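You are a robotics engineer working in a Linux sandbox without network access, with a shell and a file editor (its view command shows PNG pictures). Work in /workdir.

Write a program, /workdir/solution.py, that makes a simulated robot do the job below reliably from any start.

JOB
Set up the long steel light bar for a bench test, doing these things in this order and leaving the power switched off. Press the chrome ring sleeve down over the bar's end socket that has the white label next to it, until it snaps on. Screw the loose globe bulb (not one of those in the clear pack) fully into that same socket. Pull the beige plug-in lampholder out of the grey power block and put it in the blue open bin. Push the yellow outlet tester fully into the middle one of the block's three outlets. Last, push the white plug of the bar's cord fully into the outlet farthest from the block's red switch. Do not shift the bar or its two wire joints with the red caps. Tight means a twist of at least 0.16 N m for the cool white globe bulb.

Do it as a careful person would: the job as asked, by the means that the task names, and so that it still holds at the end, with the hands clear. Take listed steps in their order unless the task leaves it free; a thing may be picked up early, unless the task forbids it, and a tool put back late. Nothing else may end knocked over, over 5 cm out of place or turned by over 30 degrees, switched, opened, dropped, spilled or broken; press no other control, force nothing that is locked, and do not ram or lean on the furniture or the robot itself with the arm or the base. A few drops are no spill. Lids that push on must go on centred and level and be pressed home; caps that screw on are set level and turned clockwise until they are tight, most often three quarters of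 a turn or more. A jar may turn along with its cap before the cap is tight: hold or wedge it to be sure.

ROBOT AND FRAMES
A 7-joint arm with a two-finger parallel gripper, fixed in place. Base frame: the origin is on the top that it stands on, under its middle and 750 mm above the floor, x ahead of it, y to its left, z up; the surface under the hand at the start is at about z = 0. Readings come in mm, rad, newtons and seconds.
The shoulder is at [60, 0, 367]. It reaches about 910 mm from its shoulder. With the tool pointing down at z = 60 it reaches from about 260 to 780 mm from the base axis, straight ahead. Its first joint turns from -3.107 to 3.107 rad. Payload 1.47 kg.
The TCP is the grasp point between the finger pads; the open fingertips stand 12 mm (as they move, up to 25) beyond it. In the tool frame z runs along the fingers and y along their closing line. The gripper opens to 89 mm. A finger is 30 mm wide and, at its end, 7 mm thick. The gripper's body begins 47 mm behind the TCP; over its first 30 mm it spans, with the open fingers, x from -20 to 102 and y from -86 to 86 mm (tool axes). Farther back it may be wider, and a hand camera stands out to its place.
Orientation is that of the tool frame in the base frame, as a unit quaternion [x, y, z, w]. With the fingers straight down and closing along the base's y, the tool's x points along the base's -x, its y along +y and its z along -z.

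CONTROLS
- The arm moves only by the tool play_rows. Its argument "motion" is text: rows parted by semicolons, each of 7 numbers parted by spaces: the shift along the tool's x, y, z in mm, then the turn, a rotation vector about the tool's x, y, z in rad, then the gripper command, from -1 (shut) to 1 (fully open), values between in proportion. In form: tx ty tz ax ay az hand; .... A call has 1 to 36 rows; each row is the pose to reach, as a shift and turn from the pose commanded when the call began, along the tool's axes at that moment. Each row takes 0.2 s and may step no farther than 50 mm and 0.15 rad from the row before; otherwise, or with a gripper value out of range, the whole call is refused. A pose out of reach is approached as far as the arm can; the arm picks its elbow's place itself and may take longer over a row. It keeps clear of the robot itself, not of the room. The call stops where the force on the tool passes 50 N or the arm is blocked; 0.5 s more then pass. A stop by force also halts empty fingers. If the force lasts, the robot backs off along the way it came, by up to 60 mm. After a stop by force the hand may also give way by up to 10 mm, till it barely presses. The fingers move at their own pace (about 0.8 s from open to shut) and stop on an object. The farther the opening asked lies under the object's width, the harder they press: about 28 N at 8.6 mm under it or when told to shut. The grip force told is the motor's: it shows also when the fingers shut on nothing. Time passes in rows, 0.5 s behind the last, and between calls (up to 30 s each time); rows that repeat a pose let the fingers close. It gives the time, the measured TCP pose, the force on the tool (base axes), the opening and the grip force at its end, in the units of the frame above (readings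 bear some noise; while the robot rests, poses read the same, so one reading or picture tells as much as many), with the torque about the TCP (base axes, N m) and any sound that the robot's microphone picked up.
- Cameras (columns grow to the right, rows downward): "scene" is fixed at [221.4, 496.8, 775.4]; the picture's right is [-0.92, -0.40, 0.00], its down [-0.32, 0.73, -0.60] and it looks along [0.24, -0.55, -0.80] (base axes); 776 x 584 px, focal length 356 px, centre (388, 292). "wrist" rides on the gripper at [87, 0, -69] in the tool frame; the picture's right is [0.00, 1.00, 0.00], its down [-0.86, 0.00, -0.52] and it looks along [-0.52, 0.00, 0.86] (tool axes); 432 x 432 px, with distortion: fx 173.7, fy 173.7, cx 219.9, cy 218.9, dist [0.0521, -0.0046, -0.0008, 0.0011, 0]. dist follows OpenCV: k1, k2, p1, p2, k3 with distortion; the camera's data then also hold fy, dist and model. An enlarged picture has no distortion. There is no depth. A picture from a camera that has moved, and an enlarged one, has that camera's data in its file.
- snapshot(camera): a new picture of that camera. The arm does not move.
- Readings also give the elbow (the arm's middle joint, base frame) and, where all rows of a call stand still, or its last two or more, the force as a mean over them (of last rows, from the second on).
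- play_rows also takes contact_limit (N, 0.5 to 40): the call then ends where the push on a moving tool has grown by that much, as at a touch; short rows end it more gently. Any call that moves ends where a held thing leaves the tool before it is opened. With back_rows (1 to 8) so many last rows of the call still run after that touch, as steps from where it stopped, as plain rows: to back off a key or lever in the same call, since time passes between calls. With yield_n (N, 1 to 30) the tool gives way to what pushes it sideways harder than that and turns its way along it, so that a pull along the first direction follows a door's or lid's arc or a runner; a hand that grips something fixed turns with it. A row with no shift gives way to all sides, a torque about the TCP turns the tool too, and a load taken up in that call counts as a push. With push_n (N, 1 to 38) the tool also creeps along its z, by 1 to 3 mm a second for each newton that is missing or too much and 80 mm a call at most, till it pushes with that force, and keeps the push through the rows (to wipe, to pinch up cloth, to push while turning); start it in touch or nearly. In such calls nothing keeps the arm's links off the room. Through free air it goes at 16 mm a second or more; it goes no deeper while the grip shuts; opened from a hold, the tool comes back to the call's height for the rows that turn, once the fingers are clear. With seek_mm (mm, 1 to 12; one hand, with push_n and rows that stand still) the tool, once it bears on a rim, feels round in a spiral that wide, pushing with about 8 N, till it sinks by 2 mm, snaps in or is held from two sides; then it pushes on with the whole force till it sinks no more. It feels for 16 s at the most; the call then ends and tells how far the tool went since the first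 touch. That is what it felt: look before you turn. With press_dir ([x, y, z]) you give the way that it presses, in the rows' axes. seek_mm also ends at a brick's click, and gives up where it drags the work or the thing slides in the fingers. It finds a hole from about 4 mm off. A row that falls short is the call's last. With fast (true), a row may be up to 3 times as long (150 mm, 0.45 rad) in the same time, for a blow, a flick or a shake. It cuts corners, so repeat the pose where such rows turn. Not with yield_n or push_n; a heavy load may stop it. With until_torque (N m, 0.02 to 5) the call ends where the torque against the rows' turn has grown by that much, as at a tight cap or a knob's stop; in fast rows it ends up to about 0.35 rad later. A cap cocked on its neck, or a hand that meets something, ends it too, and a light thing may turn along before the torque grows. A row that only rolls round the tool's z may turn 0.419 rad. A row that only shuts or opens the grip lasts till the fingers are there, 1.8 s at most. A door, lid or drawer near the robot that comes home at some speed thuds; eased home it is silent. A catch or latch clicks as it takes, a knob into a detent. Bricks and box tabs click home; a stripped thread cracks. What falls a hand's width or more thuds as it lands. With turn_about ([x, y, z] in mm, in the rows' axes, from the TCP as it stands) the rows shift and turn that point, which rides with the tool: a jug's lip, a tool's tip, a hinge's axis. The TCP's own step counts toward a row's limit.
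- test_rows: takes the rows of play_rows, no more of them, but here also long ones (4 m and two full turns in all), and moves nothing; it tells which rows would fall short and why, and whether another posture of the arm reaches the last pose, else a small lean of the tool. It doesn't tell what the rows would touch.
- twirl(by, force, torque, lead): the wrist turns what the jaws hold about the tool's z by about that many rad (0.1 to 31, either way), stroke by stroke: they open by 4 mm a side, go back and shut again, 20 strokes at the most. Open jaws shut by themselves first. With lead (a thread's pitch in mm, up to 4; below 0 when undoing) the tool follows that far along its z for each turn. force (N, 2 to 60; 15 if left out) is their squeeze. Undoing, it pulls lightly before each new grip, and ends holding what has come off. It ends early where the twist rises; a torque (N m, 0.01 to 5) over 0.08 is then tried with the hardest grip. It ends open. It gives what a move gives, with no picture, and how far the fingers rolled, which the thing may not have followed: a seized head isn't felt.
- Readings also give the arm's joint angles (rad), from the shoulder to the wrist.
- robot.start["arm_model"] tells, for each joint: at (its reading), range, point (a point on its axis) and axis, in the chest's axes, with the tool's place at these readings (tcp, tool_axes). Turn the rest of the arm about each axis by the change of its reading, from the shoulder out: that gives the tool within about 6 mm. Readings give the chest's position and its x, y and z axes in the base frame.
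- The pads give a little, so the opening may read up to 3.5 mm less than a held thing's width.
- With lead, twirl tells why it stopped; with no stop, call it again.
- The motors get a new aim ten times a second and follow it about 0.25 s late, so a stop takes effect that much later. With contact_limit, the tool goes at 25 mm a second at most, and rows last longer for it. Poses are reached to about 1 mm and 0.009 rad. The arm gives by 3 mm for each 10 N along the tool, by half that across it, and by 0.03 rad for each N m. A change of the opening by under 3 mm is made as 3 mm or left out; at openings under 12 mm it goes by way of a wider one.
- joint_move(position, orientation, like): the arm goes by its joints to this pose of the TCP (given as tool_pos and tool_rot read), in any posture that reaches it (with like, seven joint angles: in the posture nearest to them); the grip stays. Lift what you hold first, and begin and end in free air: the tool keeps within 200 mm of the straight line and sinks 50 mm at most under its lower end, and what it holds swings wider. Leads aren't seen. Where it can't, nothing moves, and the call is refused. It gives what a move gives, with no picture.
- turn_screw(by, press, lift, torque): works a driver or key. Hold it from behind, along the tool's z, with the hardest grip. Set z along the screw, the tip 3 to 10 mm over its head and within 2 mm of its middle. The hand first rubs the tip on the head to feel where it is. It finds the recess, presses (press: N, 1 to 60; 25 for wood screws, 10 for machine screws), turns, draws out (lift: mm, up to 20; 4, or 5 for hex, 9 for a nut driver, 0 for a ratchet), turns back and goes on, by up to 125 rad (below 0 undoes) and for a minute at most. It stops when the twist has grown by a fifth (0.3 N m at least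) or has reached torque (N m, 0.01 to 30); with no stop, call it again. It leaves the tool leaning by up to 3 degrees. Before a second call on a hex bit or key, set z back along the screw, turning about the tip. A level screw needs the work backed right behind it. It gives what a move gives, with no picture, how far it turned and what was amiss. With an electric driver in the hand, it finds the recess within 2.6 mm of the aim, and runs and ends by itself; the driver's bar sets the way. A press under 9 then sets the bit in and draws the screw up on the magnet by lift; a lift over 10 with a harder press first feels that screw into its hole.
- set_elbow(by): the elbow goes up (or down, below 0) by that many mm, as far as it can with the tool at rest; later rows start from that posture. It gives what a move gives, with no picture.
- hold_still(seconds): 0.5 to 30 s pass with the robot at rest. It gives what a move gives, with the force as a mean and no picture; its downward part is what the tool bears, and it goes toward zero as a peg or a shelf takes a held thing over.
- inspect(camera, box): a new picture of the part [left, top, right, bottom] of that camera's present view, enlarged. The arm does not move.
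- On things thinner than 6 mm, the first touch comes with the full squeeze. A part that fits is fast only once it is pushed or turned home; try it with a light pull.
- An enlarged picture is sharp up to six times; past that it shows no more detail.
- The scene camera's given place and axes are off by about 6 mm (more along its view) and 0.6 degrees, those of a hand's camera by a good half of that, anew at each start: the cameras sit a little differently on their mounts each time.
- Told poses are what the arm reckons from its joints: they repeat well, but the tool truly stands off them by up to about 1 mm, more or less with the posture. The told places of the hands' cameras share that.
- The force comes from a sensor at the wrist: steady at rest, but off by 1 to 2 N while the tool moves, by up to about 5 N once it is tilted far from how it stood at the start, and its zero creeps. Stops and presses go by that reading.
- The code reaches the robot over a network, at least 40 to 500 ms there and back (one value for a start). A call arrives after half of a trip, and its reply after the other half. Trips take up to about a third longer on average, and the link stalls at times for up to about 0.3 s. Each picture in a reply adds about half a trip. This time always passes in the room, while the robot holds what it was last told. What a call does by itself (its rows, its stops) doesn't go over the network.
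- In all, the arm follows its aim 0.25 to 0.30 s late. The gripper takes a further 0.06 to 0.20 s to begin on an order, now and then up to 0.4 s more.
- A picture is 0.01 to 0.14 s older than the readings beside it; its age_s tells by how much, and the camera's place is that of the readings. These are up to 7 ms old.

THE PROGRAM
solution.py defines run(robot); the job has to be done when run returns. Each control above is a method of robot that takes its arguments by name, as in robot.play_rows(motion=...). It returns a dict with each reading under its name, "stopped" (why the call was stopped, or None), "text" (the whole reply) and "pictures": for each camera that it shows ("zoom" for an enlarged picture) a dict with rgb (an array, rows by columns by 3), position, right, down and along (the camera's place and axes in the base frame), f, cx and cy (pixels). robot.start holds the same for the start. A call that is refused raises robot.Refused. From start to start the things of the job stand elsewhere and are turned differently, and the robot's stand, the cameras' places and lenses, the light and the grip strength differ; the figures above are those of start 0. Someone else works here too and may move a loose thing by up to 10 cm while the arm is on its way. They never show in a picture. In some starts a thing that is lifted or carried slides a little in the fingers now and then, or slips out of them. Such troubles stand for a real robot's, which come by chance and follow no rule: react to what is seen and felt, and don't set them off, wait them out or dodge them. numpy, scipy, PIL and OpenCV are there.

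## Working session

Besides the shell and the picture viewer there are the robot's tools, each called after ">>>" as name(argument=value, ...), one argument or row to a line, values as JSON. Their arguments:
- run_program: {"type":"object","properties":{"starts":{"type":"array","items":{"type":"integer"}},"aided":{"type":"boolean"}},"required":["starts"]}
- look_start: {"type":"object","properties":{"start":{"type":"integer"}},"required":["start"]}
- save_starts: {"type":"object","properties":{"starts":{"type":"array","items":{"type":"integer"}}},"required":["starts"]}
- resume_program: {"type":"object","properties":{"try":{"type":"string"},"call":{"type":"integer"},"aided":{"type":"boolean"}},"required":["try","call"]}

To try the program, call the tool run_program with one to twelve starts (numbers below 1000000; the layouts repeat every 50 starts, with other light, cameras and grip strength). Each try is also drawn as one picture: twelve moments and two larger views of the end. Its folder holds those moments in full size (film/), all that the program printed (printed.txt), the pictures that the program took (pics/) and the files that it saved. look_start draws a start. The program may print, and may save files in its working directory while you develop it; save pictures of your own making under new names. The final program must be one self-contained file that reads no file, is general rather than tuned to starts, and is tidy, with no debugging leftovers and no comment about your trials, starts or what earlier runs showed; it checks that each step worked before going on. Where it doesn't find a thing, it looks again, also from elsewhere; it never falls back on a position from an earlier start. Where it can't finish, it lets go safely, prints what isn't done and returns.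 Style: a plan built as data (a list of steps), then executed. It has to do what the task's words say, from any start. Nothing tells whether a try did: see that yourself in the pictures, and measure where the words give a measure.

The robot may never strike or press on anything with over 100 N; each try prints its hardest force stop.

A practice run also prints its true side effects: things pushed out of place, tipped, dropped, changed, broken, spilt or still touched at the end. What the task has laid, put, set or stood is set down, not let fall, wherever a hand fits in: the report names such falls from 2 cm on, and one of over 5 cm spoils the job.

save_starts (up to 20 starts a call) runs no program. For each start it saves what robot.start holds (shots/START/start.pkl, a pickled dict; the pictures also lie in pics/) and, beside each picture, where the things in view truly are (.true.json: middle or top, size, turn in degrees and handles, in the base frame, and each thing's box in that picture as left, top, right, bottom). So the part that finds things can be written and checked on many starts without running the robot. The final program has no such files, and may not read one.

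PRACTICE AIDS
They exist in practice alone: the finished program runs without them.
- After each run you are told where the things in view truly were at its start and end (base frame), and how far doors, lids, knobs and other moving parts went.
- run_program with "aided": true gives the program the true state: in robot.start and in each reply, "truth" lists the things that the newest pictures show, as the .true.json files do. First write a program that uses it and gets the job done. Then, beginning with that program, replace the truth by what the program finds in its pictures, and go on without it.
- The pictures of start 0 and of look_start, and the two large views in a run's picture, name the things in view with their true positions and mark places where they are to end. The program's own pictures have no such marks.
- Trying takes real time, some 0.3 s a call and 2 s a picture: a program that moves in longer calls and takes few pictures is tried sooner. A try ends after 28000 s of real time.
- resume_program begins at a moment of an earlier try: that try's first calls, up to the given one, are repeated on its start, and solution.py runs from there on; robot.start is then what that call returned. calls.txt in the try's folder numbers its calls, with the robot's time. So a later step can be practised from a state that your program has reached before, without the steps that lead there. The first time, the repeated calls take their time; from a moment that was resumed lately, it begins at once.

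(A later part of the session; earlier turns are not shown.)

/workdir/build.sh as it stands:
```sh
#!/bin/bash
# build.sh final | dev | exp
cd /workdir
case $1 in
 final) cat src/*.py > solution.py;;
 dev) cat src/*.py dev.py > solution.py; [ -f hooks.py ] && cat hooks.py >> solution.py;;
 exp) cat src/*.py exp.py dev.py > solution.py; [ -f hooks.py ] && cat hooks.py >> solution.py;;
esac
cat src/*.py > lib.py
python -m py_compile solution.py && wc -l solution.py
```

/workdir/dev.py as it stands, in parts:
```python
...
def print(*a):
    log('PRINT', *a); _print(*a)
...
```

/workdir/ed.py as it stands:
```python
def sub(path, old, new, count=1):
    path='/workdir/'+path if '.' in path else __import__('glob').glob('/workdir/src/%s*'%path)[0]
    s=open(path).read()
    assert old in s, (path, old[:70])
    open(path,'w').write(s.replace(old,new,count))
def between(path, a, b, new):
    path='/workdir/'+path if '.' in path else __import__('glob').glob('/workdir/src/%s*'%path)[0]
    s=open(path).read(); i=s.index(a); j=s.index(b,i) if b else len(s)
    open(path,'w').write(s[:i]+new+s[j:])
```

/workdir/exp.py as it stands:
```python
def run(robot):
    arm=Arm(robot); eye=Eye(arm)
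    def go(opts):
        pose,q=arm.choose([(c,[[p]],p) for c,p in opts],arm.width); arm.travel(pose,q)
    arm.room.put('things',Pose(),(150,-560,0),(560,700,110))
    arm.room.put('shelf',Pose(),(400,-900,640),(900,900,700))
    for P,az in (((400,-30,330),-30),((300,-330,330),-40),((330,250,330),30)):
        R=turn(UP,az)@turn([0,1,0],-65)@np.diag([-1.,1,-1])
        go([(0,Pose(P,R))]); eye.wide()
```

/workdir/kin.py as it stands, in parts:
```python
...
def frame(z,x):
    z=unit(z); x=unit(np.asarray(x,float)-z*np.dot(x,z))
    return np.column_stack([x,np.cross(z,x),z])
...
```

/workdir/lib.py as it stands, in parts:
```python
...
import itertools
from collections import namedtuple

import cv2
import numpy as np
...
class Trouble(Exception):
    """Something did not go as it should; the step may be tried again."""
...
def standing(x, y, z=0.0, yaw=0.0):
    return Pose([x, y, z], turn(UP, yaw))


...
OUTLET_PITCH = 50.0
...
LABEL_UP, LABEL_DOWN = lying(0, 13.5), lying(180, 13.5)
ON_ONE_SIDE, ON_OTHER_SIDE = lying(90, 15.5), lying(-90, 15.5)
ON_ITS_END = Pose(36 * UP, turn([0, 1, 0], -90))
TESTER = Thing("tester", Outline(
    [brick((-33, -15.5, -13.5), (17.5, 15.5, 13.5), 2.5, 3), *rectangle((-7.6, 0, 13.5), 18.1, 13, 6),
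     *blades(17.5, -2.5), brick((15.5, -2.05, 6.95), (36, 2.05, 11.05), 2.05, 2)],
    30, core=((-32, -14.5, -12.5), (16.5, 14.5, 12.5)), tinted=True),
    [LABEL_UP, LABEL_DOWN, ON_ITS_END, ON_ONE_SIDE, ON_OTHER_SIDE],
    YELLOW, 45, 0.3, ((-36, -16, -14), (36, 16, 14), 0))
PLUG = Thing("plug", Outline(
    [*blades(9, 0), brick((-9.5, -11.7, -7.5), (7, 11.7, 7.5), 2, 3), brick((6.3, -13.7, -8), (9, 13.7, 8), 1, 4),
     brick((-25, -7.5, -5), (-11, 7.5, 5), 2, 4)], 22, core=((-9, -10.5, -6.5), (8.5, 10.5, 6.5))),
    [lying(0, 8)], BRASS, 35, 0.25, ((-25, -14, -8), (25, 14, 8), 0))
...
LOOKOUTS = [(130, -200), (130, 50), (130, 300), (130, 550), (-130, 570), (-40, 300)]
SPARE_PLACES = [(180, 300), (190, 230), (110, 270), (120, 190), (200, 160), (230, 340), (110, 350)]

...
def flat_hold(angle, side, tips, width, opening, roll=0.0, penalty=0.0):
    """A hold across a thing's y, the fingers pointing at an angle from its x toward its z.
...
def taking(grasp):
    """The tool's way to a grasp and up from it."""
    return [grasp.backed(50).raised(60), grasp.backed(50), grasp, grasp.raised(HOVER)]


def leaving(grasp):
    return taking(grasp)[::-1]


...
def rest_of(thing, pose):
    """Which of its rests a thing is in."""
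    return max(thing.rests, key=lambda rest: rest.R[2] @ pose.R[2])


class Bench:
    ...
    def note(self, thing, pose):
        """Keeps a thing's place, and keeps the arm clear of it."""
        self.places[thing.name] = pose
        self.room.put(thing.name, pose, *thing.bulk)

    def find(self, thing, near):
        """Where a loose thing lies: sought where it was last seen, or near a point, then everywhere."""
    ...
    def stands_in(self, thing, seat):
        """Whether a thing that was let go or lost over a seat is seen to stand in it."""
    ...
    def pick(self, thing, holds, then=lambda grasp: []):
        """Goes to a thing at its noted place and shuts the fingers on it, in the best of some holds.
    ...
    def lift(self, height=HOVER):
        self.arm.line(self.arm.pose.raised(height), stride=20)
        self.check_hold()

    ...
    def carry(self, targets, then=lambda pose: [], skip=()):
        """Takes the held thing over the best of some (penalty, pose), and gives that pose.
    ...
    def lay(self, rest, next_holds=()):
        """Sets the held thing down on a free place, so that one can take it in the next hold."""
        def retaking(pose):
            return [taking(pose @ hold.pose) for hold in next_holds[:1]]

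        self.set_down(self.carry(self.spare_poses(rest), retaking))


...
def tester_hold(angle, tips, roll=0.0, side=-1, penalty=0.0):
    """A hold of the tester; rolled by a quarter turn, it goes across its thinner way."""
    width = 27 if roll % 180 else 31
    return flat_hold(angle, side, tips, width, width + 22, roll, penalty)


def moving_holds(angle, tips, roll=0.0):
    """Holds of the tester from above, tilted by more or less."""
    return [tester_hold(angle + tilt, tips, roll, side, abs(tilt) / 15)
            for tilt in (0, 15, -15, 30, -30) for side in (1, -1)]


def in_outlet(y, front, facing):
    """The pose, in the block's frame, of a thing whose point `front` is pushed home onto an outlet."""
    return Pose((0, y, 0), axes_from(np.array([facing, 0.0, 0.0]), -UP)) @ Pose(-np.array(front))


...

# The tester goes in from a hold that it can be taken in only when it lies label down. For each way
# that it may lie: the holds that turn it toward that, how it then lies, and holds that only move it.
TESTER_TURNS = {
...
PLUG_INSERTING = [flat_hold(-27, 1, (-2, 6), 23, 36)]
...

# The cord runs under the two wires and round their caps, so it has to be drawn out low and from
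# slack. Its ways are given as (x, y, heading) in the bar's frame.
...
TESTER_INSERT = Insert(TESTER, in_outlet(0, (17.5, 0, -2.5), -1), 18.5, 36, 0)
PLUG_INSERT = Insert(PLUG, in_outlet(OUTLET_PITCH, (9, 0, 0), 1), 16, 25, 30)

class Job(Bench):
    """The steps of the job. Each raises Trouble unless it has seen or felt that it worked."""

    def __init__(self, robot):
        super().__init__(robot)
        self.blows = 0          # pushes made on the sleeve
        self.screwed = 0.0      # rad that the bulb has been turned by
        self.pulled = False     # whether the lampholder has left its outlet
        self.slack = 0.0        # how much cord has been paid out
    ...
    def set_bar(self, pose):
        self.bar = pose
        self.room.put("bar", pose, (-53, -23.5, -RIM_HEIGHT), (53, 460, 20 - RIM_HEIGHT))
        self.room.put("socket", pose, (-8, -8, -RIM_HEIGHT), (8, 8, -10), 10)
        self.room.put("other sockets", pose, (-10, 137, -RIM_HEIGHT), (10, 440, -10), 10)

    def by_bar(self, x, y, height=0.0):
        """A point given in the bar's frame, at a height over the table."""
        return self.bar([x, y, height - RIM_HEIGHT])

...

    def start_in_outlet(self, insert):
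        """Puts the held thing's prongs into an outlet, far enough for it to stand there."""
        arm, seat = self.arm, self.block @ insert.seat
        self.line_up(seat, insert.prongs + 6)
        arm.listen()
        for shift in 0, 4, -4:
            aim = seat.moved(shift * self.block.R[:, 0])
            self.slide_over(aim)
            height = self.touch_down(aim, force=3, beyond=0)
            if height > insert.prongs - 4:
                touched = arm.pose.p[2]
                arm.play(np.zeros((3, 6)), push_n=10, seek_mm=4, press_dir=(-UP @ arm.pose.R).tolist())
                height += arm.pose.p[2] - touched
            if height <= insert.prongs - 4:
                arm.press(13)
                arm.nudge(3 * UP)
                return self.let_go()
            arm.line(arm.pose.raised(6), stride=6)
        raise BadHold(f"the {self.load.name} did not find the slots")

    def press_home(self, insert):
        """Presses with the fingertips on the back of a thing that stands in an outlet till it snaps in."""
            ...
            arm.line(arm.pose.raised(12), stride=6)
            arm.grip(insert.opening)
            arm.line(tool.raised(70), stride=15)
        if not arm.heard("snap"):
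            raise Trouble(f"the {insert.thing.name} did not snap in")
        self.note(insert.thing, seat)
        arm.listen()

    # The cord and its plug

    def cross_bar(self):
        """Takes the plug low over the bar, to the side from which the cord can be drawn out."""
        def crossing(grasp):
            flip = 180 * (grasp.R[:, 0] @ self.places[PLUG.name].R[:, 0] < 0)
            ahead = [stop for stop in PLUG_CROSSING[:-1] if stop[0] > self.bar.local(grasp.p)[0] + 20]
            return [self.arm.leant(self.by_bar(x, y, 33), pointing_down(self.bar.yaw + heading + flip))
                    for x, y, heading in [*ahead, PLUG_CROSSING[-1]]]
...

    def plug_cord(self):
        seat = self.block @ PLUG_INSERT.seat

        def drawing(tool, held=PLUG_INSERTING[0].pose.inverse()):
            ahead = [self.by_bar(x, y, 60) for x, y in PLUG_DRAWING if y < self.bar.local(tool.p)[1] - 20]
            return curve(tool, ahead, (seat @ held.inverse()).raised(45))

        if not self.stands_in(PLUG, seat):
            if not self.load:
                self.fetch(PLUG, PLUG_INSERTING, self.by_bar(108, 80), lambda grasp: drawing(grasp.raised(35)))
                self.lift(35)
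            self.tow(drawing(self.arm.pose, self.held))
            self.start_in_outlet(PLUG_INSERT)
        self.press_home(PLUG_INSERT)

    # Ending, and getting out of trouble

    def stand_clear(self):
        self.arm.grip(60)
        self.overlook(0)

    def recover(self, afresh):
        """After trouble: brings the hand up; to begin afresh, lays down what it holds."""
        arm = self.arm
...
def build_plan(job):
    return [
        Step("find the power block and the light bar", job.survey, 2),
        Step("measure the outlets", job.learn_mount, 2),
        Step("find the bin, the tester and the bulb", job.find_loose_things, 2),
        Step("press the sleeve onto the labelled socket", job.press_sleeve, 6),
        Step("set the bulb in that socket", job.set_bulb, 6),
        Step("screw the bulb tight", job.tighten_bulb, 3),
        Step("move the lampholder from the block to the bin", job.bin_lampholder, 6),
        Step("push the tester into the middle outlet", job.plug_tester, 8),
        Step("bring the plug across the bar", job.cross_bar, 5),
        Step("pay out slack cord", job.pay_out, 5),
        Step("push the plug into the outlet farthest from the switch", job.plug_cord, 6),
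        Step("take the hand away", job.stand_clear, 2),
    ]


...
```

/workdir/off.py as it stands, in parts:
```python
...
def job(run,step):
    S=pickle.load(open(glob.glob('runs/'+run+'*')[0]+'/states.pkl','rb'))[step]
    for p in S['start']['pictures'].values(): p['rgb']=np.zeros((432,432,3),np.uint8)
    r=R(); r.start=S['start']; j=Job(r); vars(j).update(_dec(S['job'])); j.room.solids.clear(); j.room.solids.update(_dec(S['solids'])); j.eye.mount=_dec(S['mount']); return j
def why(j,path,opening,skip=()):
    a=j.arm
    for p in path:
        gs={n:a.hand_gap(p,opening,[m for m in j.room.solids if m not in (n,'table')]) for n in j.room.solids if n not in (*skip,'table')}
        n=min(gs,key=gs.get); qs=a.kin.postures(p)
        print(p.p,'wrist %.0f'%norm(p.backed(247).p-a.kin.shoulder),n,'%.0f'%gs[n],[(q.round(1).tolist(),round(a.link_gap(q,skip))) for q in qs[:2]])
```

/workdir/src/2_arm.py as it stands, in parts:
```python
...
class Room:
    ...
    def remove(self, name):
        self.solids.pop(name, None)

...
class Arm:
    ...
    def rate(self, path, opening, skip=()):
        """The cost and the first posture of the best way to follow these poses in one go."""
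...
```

```bash
cd /workdir && grep -E "^(move|grip)" runs/039_start50/log.txt | cut -c1-140 | head -9; python - <<'E'
from off import *
j=job('053_start0',7); j.room.remove('sockets'); j.set_bar(j.bar); a=j.arm; j.room.remove('tester'); j.note(TESTER,j.block@TESTER_INSERT.seat)
for x,y,hd in (389,83,64),(410,85,20),(460,15,0),(480,0,0),(460,15,30),(400,0,-60):
    print(x,y,hd); why(j,taking(standing(x,y,8,hd)@PLUG_INSERTING[0].pose)[:3],36,['plug'])
E
```

```text
move t 437.7 [364.3  34.1  89.1] F [0.0, -0.2, 0.1] M [0.0, 0.05, 0.05] w 44.8 0.1 q [ 1.5  -0.76 -2.08  2.77  1.05  0.37 -2.83] ['stops so 
grip t 439.0 [364.3  34.   89.2] F [0.2, -0.5, -0.1] M [0.04, 0.06, 0.09] w 38.1 0.1 q [ 1.49 -0.76 -2.08  2.77  1.05  0.37 -2.83] ['mean fo
move t 440.0 [370.7  44.7  45.7] F [0.0, -0.5, 0.0] M [0.03, 0.04, 0.06] w 37.5 0.0 q [ 1.56 -1.04 -2.19  2.69  0.94  0.17 -2.86] ['stops so
move t 442.5 [378.7  61.7  26. ] F [0.4, -0.1, 0.8] M [0.06, 0.05, 0.07] w 37.5 0.1 q [ 1.56 -1.23 -2.21  2.68  0.73  0.01 -2.74] ['stops so
move t 443.4 [378.6  61.6  26.9] F [0.0, -0.5, -0.1] M [0.04, 0.04, 0.07] w 38.1 0.0 q [ 1.56 -1.22 -2.21  2.68  0.73  0.01 -2.74] ['stops s
grip t 444.9 [378.6  61.6  26.9] F [-0.3, -0.4, 0.0] M [0.02, 0.02, 0.03] w 22.7 27.6 q [ 1.56 -1.22 -2.21  2.68  0.73  0.01 -2.74] ['mean f
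move t 446.8 [379.   60.7  87.2] F [-0.1, -0.4, -0.3] M [0.03, 0.05, 0.06] w 22.7 28.2 q [ 1.45 -1.02 -2.02  2.8   0.77  0.1  -2.6 ] ['stops
move t 449.2 [379.4 -59.6 159.1] F [0.0, -0.3, -0.3] M [0.1, 0.01, 0.04] w 22.7 27.2 q [ 0.05 -0.21 -0.28  2.88  0.12  0.32 -0.68] ['stops s
move t 451.2 [ 259.4 -195.5  131.1] F [0.2, 0.4, -0.4] M [0.05, 0.0, -0.06] w 22.7 28.0 q [-0.22  0.17 -0.34  2.51 -0.29  0.99 -0.34] ['stop
389 83 64
[358.85  21.19 108.02] wrist 306 tester 91 [([1.4, -1.3, -2.3, 2.3, -3.0, -0.5, 0.9], 45), ([-0.8, 0.9, -0.1, 2.5, -1.8, -1.1, -0.3], 14)]
[358.85  21.19  48.02] wrist 339 tester 39 [([1.5, -1.4, -2.4, 2.2, -3.0, -0.5, 0.8], -4), ([-0.7, 1.1, -0.1, 2.3, -1.7, -1.1, -0.4], -20)]
[378.38  61.23  25.32] wrist 347 column 17 [([1.6, -1.5, -2.4, 2.1, -3.0, -0.4, 0.8], 1), ([-0.6, 1.2, -0.1, 2.3, -1.5, -1.2, -0.4], -16)]
410 85 20
[345.37  61.48 108.02] wrist 167 column -36 [([-1.2, 1.5, 0.4, 3.0, -0.7, -1.5, -1.4], -62)]
[345.37  61.48  48.02] wrist 222 column -36 [([1.9, -1.7, -2.8, 2.9, -0.8, -1.4, -1.5], -66), ([0.5, 0.7, -0.3, 3.0, 3.0, 1.7, -3.0], -17)]
[387.24  76.71  25.32] wrist 259 column 4 [([-0.9, 1.6, 0.4, 2.7, -0.7, -1.5, -1.2], -41)]
460 15 0
[391.23  15.   108.02] wrist 185 column -4 []
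[391.23  15.    48.02] wrist 235 column -4 []
[435.78  15.    25.32] wrist 278 column 17 []
480 0 0
[411.23   0.   108.02] wrist 197 column 15 []
[411.23   0.    48.02] wrist 245 column 15 []
[455.78   0.    25.32] wrist 289 column 17 []
460 15 30
[400.44 -19.39 108.02] wrist 246 column 82 [([1.0, -1.4, -2.3, 2.5, -3.0, -0.0, 0.9], 38), ([-0.7, 1.0, -0.0, 2.8, -1.1, -1.3, -0.5], 14)]
[400.44 -19.39  48.02] wrist 286 column 40 [([1.0, -1.6, -2.4, 2.4, -3.0, -0.0, 0.7], -9), ([-0.8, 1.2, -0.0, 2.6, -1.1, -1.4, -0.6], -26)]
[439.02   2.89  25.32] wrist 316 column 17 [([-0.6, 1.3, 0.0, 2.5, -0.9, -1.4, -0.5], 13)]
400 0 -60
[365.61  59.56 108.02] wrist 350 bulb 8 [([0.9, 0.4, -0.1, 2.6, -1.2, 1.1, 3.0], 115), ([-1.4, -1.3, 2.3, 2.1, 3.0, -0.7, -0.9], 43)]
[365.61  59.56  48.02] wrist 379 bulb -36 [([-1.5, -1.4, 2.4, 2.0, 3.0, -0.7, -0.8], 6), ([0.9, 1.1, 0.1, 2.1, 1.9, -1.1, 0.2], -5)]
[387.89  20.98  25.32] wrist 381 bulb -34 [([-1.5, -1.5, 2.4, 2.0, 3.0, -0.6, -0.8], -29), ([0.8, 1.2, 0.1, 2.2, 1.8, -1.1, 0.3], -48)]
```

```bash
cd /workdir && python - <<'E'
from off import *
H={an:flat_hold(an,1,t,23,36) for an,t in ((-27,(-2,6)),(-34,(-1,5.5)),(-41,(0,4.5)))}
for run in '053_start0','053_start2','053_start9':
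    j=job(run,7); j.room.remove('sockets'); j.set_bar(j.bar); a=j.arm; j.room.remove('tester'); seat=j.block@PLUG_INSERT.seat; j.note(TESTER,j.block@TESTER_INSERT.seat)
    a.q=np.array([0,0.3,0,2.5,0,.5,0])
    print(run,'insert',[round(float(a.rate(leaving(seat@h.pose),36,['block'])[0]),1) for h in H.values()])
    for x,y in ((120,80),(170,80),(150,150),(200,150),(150,220),(200,220),(150,290)) if run[-1]!='2' else ((110,70),(140,40),(170,0)):
      for an in (-27,-41):
        out=[]
        for hd in range(20,130,15):
            g=standing(*j.by_bar(x,y)[:2],8,hd)@H[an].pose
            c,q=a.rate(taking(g),36,['plug'])
            out.append('  - ' if q is None else '%.1f '%c)
        print(x,y,an,' '.join(out),end=' | ' if an==-27 else '\n')
print(list(range(20,130,15)))
E
```

```text
053_start0 insert [1.7, inf, inf]
120 80 -27   -    -    -    -    -  1.1  3.2    -  | 120 80 -41   -    -    -    -    -  0.9  2.2    - 
170 80 -27   -    -    -  1.3  0.8  1.2    -    -  | 170 80 -41   -    -    -  0.3  0.6  1.7    -    - 
150 150 -27   -    -    -    -  0.7  1.0  3.9    -  | 150 150 -41 1.3  1.8    -    -  0.4  0.8  1.6    - 
200 150 -27   -    -    -  5.5  0.7  3.0    -    -  | 200 150 -41 0.3  6.6  7.1  1.0  0.5  1.7    -    - 
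150 220 -27   -    -    -    -  5.4  0.9  2.8    -  | 150 220 -41 1.4  1.1  7.6  4.7  1.9  0.7  1.4    - 
200 220 -27   -    -    -  6.4  0.6  2.8    -    -  | 200 220 -41 0.4  0.1  6.9  3.8  0.4  1.6    -    - 
150 290 -27   -    -    -    -  4.6  0.8  2.1    -  | 150 290 -41 1.7  1.2  0.4  1.7  0.6  0.7  1.4    - 
053_start2 insert [1.7, inf, inf]
110 70 -27   -    -    -    -    -  3.0  1.7    -  | 110 70 -41   -    -    -    -    -  2.3  1.0    - 
140 40 -27   -    -    -    -  0.5  2.2    -    -  | 140 40 -41   -    -    -    -  0.6  1.4  1.6    - 
170 0 -27   -    -  0.4  0.4  1.5  2.1    -    -  | 170 0 -41   -    -  0.1  0.1  0.7  1.3    -    - 
053_start9 insert [1.7, 1.6, 1.4]
120 80 -27   -    -    -    -    -  0.9  4.2    -  | 120 80 -41   -    -    -    -    -  0.7  2.8    - 
170 80 -27   -    -    -  1.7  0.8  1.0    -    -  | 170 80 -41   -    -    -  0.2  0.4  0.8    -    - 
150 150 -27   -    -    -    -  0.9  0.8    -    -  | 150 150 -41 1.4  6.0    -    -  0.3  0.6  2.1    - 
200 150 -27   -    -    -  2.5  0.6  3.6    -    -  | 200 150 -41 0.4  5.2    -  0.5  0.4  2.1    -    - 
150 220 -27   -    -    -    -  5.2  0.7  3.5    -  | 150 220 -41 1.6  1.2  5.5  6.0  1.4  0.6  1.6    - 
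200 220 -27   -    -    -  7.3  0.5  1.9    -    -  | 200 220 -41 0.6  0.2  5.7  4.7  0.3  1.8    -    - 
150 290 -27   -    -    -    -  4.9  0.7  2.3    -  | 150 290 -41 2.0  1.4  0.4  1.7  0.2  0.5  1.5    - 
[20, 35, 50, 65, 80, 95, 110, 125]
```

```bash
cd /workdir && python - <<'E'
from ed import *
sub('5','(230, 340), (110, 350)]','(230, 340), (110, 350), (190, 530)]')
between('6','# The tester goes in from','class Job','''# What goes into an outlet has to be taken aslant, and the tester from lying label down. For each way
# that such a thing may lie: the holds that bring it on, how it then lies (None: it is ready to
# go in), and holds that only move it to where the arm can reach those.
TESTER_TURNS = {
    LABEL_DOWN: ([tester_hold(29, (-4, -1.5))], None, moving_holds(-90, (-12, -3), 180)),
    ON_ITS_END: ([tester_hold(123, (-16, -1.5))], LABEL_DOWN, moving_holds(180, (-16, 0))),
    **{rest: ([tester_hold(-147, (-16, 1.5), roll)], ON_ITS_END, moving_holds(-90, (-12, -3), roll))
       for rest, roll in ((LABEL_UP, 0), (ON_ONE_SIDE, -90), (ON_OTHER_SIDE, 90))},
}
PLUG_FROM_ABOVE = [flat_hold(-90, side, (0, abs(roll) / 3 - 5), 23, 31, roll, abs(roll) / 8 + (side < 0))
                   for side in (1, -1) for roll in (0, 8, -8, 16, -16, 24, -24)]
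PLUG_TURNS = {PLUG.rests[0]: ([flat_hold(-27, 1, (-2, 6), 23, 36)], None, PLUG_FROM_ABOVE)}

# seat: its pose when home, in the block's frame; prongs: their length; back: how far that lies
# behind its origin; opening: that of the fingers as they come down on its back.
Insert = namedtuple("Insert", "thing turns seat prongs back opening")
TESTER_INSERT = Insert(TESTER, TESTER_TURNS, in_outlet(0, (17.5, 0, -2.5), -1), 18.5, 36, 0)
PLUG_INSERT = Insert(PLUG, PLUG_TURNS, in_outlet(OUTLET_PITCH, (9, 0, 0), 1), 16, 25, 30)

# The cord runs under the two wires and round their caps, so it has to be drawn out low and from
# slack. Its ways are given as (x, y, heading) in the bar's frame.
PLUG_CROSSING = [(-148, 113, 34), (-80, 91, 74), (10, 81, 84), (90, 80, 70), (165, 72, 58)]
CORD_LOOP = [(-178, 156, 92), (-166, 200, 84), (-154, 244, 79), (-138, 288, 73), (-120, 331, 69), (-110, 381, 66),
             (-105, 431, 66)]
CORD_SLACK = 320.0
CORD_WIDTH = 4.9


''')
between('6','    # The tester\n','    def start_in_outlet','''    # The tester and the plug

    def plug_in(self, insert):
        seat = self.block @ insert.seat
        if not self.stands_in(insert.thing, seat):
            if not self.load:
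                self.make_ready(insert.thing, insert.turns)
            self.carry([(0, seat)], skip=["block"])
            self.start_in_outlet(insert)
        self.press_home(insert)

    def make_ready(self, thing, turns):
        """Takes and lays down a thing till it can be lifted in the hold from which it goes in."""
        for _ in range(12):
            rest = rest_of(thing, self.find(thing, self.floor([150, 250, 0])))
            holds, goal, moving = turns[rest]
            try:
                try:
                    self.pick(thing, holds)
                except OutOfReach:
                    goal = rest
                    self.pick(thing, moving)
            except Moved as trouble:
                print(f"Looking again: {trouble}.")
                continue
            self.lift()
            if goal is None:
                return
            self.lay(goal, turns[goal][0])
        raise Trouble(f"the {thing.name} could not be taken in the right hold")

''')
between('6','    def plug_cord','    # Ending','')
sub('6','job.plug_tester, 8','partial(job.plug_in, TESTER_INSERT), 8')
sub('6','job.plug_cord, 6','partial(job.plug_in, PLUG_INSERT), 8')
sub('6','# The cord and its plug','# The cord')
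sub('1','from collections import namedtuple\n','from collections import namedtuple\nfrom functools import partial\n')
E
./build.sh dev
```

```text
1725 solution.py
```

>>> run_program(
  starts=[9,2],
  aided=true,
)

```text
start 9: the program ran to its end; ended at 485 s after 284 calls; force stops 0; side effects: none; picture: runs/054_start9/film.png
truly, at the start (base frame, mm): fourth lampholder middle [229.0, 253.0, 17.0], turned to 0.0 degrees (shut -2.0, open 2.0); plug-in lampholder middle [190.0, -245.0, 53.0], turned -90.0 degrees; parts bin top [410.0, -342.0, 4.0], turned -166.0 degrees; outlet tester middle [278.0, -41.0, 14.0], turned -107.0 degrees; middle bench outlet middle [190.0, -195.0, 31.0], turned -90.0 degrees; extension cord plug middle [21.0, 370.0, 8.0], turned -91.0 degrees; left bench outlet middle [190.0, -145.0, 31.0], turned -90.0 degrees; cool white globe bulb middle [390.0, 100.0, 50.0], turned -90.0 degrees; packed mirror middle [573.0, 407.0, 280.0], turned -90.0 degrees; mounting crossbar middle [325.0, 259.0, 1.0], turned -111.0 degrees; chrome socket sleeve middle [398.0, 327.0, 11.0], turned -90.0 degrees
truly, at the end (base frame, mm): fourth lampholder middle [231.0, 255.0, 17.0], turned to -0.1 degrees (shut -2.0, open 2.0); plug-in lampholder middle [408.0, -335.0, 33.0], turned -16.0 degrees; outlet tester middle [450.0, 23.0, 14.0], turned 2.0 degrees; middle bench outlet middle [190.0, -195.0, 31.0], turned -90.0 degrees; extension cord plug middle [21.0, 370.0, 8.0], turned -91.0 degrees; left bench outlet middle [190.0, -145.0, 31.0], turned -90.0 degrees; insulation offcut middle [530.0, -140.0, 16.0], turned 108.0 degrees; insulation offcut middle [556.0, -138.0, 16.0], turned 108.0 degrees; battery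 cap middle [275.0, -127.0, 10.0], turned 99.0 degrees; parts dish middle [540.0, -155.0, 21.0], turned -90.0 degrees; insulation offcut middle [522.0, -170.0, 16.0], turned 108.0 degrees; insulation offcut middle [552.0, -165.0, 16.0], turned 108.0 degrees; voltage pen middle [285.0, -200.0, 9.0], turned 99.0 degrees; mounting crossbar middle [325.0, 259.0, 1.0], turned -111.0 degrees; cool white globe bulb middle [231.0, 255.0, 66.0], turned -81.0 degrees; chrome socket sleeve middle [231.0, 255.0, 33.0], turned -88.0 degrees
truly, parts that move: fourth lampholder turns from -2 (shut) to 2 (open) degrees: 0 at the start, -0.1 to 0.1 on the way, -0.1 at the end; desk lamp shade turns from 0 (shut) to 30 (open) degrees: -0 at the start, -0 to -0 on the way, -0 at the end; third lampholder turns from -2 (shut) to 2 (open) degrees: 0 at the start, 0 to 0 on the way, -0 at the end; test button slides from 0 (shut) to 3 (open) mm: -0 at the start, -0 to -0 on the way, -0 at the end; power block switch turns from -12 (shut) to 12 (open) degrees: -12 at the start, -12 to -12 on the way, -12 at the end; dimmer knob turns from -135 (shut) to 135 (open) degrees: 135 at the start, 135 to 135 on the way, 135 at the end; reset button slides from 0 (shut) to 3 (open) mm: -0 at the start, -0 to -0 on the way, -0 at the end; voltage pen button slides from 0 (shut) to 2 (open) mm: -0 at the start, -0 to -0 on the way, -0 at the end
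Looking again: the tester is no longer where it was.
While trying to push the tester into the middle outlet: there is no way to reach it.
While trying to push the tester into the middle outlet: there is no way to reach it.
While trying to push the tester into the middle outlet: there is no way to reach it.
While trying to push the tester into the middle outlet: there is no way to reach it.
While trying to push the tester into the middle outlet: there is no way to reach it.
While trying to push the tester into the middle outlet: there is no way to reach it.
While trying to push the tester into the middle outlet: there is no way to reach it.
While trying to push the tester into the middle outlet: there is no way to reach it.
Not done: push the tester into the middle outlet; bring the plug across the bar; pay out slack cord; push the plug into the outlet farthest from the switch; take the hand away

start 2: the program ran to its end; ended at 553 s after 397 calls; force stops 7, the hardest at 52 N; side effects: none; picture: runs/054_start2/film.png
truly, at the start (base frame, mm): fourth lampholder middle [279.0, 603.0, 17.0], turned to 0.0 degrees (shut -2.0, open 2.0); plug-in lampholder middle [240.0, 105.0, 53.0], turned -90.0 degrees; parts bin top [423.0, 158.0, 4.0], turned 178.0 degrees; outlet tester middle [329.0, 309.0, 14.0], turned -107.0 degrees; middle bench outlet middle [240.0, 155.0, 31.0], turned -90.0 degrees; extension cord plug middle [71.0, 720.0, 8.0], turned -91.0 degrees; left bench outlet middle [240.0, 205.0, 31.0], turned -90.0 degrees; battery cap middle [325.0, 223.0, 10.0], turned 99.0 degrees; voltage pen middle [335.0, 150.0, 9.0], turned 99.0 degrees; reset button middle [230.0, 66.0, 42.0], slid to -0.0 (shut 0.0, open 3.0); parts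 bin middle [423.0, 158.0, 38.0], turned 178.0 degrees; cool white globe bulb middle [440.0, 450.0, 50.0], turned -90.0 degrees; power block switch middle [240.0, 8.0, 44.0], turned to -12.0 degrees (shut -12.0, open 12.0)
truly, at the end (base frame, mm): plug-in lampholder middle [409.0, 164.0, 21.0], turned -121.0 degrees; parts bin top [423.0, 158.0, 4.0], turned 178.0 degrees; outlet tester middle [238.0, 155.0, 61.0], turned -90.0 degrees; middle bench outlet middle [240.0, 155.0, 31.0], turned -90.0 degrees; extension cord plug middle [71.0, 720.0, 8.0], turned -91.0 degrees; left bench outlet middle [240.0, 205.0, 31.0], turned -90.0 degrees; reset button middle [230.0, 66.0, 42.0], slid to -0.0 (shut 0.0, open 3.0); test button middle [250.0, 66.0, 42.0], slid to -0.0 (shut 0.0, open 3.0); voltage pen button middle [338.0, 136.0, 20.0], slid to -0.0 (shut 0.0, open 2.0); power block switch middle [240.0, 8.0, 44.0], turned to -12.0 degrees (shut -12.0, open 12.0); voltage pen middle [335.0, 150.0, 9.0], turned 99.0 degrees; battery cap middle [325.0, 223.0, 10.0], turned 99.0 degrees; parts bin middle [423.0, 158.0, 38.0], turned 178.0 degrees; dimmer knob middle [240.0, -63.0, 47.0], turned to 135.0 degrees (shut -135.0, open 135.0); cross screwdriver middle [345.0, -75.0, 15.0], turned -84.0 degrees; pliers middle [183.0, -99.0, 8.0], turned 88.0 degrees
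truly, parts that move: fourth lampholder turns from -2 (shut) to 2 (open) degrees: 0 at the start, -0.1 to 0 on the way, -0.1 at the end; reset button slides from 0 (shut) to 3 (open) mm: -0 at the start, -0 to -0 on the way, -0 at the end; power block switch turns from -12 (shut) to 12 (open) degrees: -12 at the start, -12 to -12 on the way, -12 at the end; dimmer knob turns from -135 (shut) to 135 (open) degrees: 135 at the start, 135 to 135 on the way, 135 at the end; test button slides from 0 (shut) to 3 (open) mm: -0 at the start, -0 to -0 on the way, -0 at the end; glass cleaner trigger turns from 0 (shut) to 20 (open) degrees: -0 at the start, -0 to -0 on the way, -0 at the end; voltage pen button slides from 0 (shut) to 2 (open) mm: -0 at the start, -0 to -0 on the way, -0 at the end; third lampholder turns from -2 (shut) to 2 (open) degrees: 0 at the start, 0 to 0 on the way, -0 at the end
While trying to push the tester into the middle outlet: the tester did not snap in.
While trying to push the tester into the middle outlet: the tester did not snap in.
While trying to push the tester into the middle outlet: the tester did not snap in.
While trying to push the tester into the middle outlet: the tester did not snap in.
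While trying to push the tester into the middle outlet: the tester did not snap in.
While trying to push the tester into the middle outlet: the tester did not snap in.
While trying to push the tester into the middle outlet: the tester did not snap in.
While trying to push the tester into the middle outlet: the tester did not snap in.
Not done: push the tester into the middle outlet; bring the plug across the bar; pay out slack cord; push the plug into the outlet farthest from the switch; take the hand away
```

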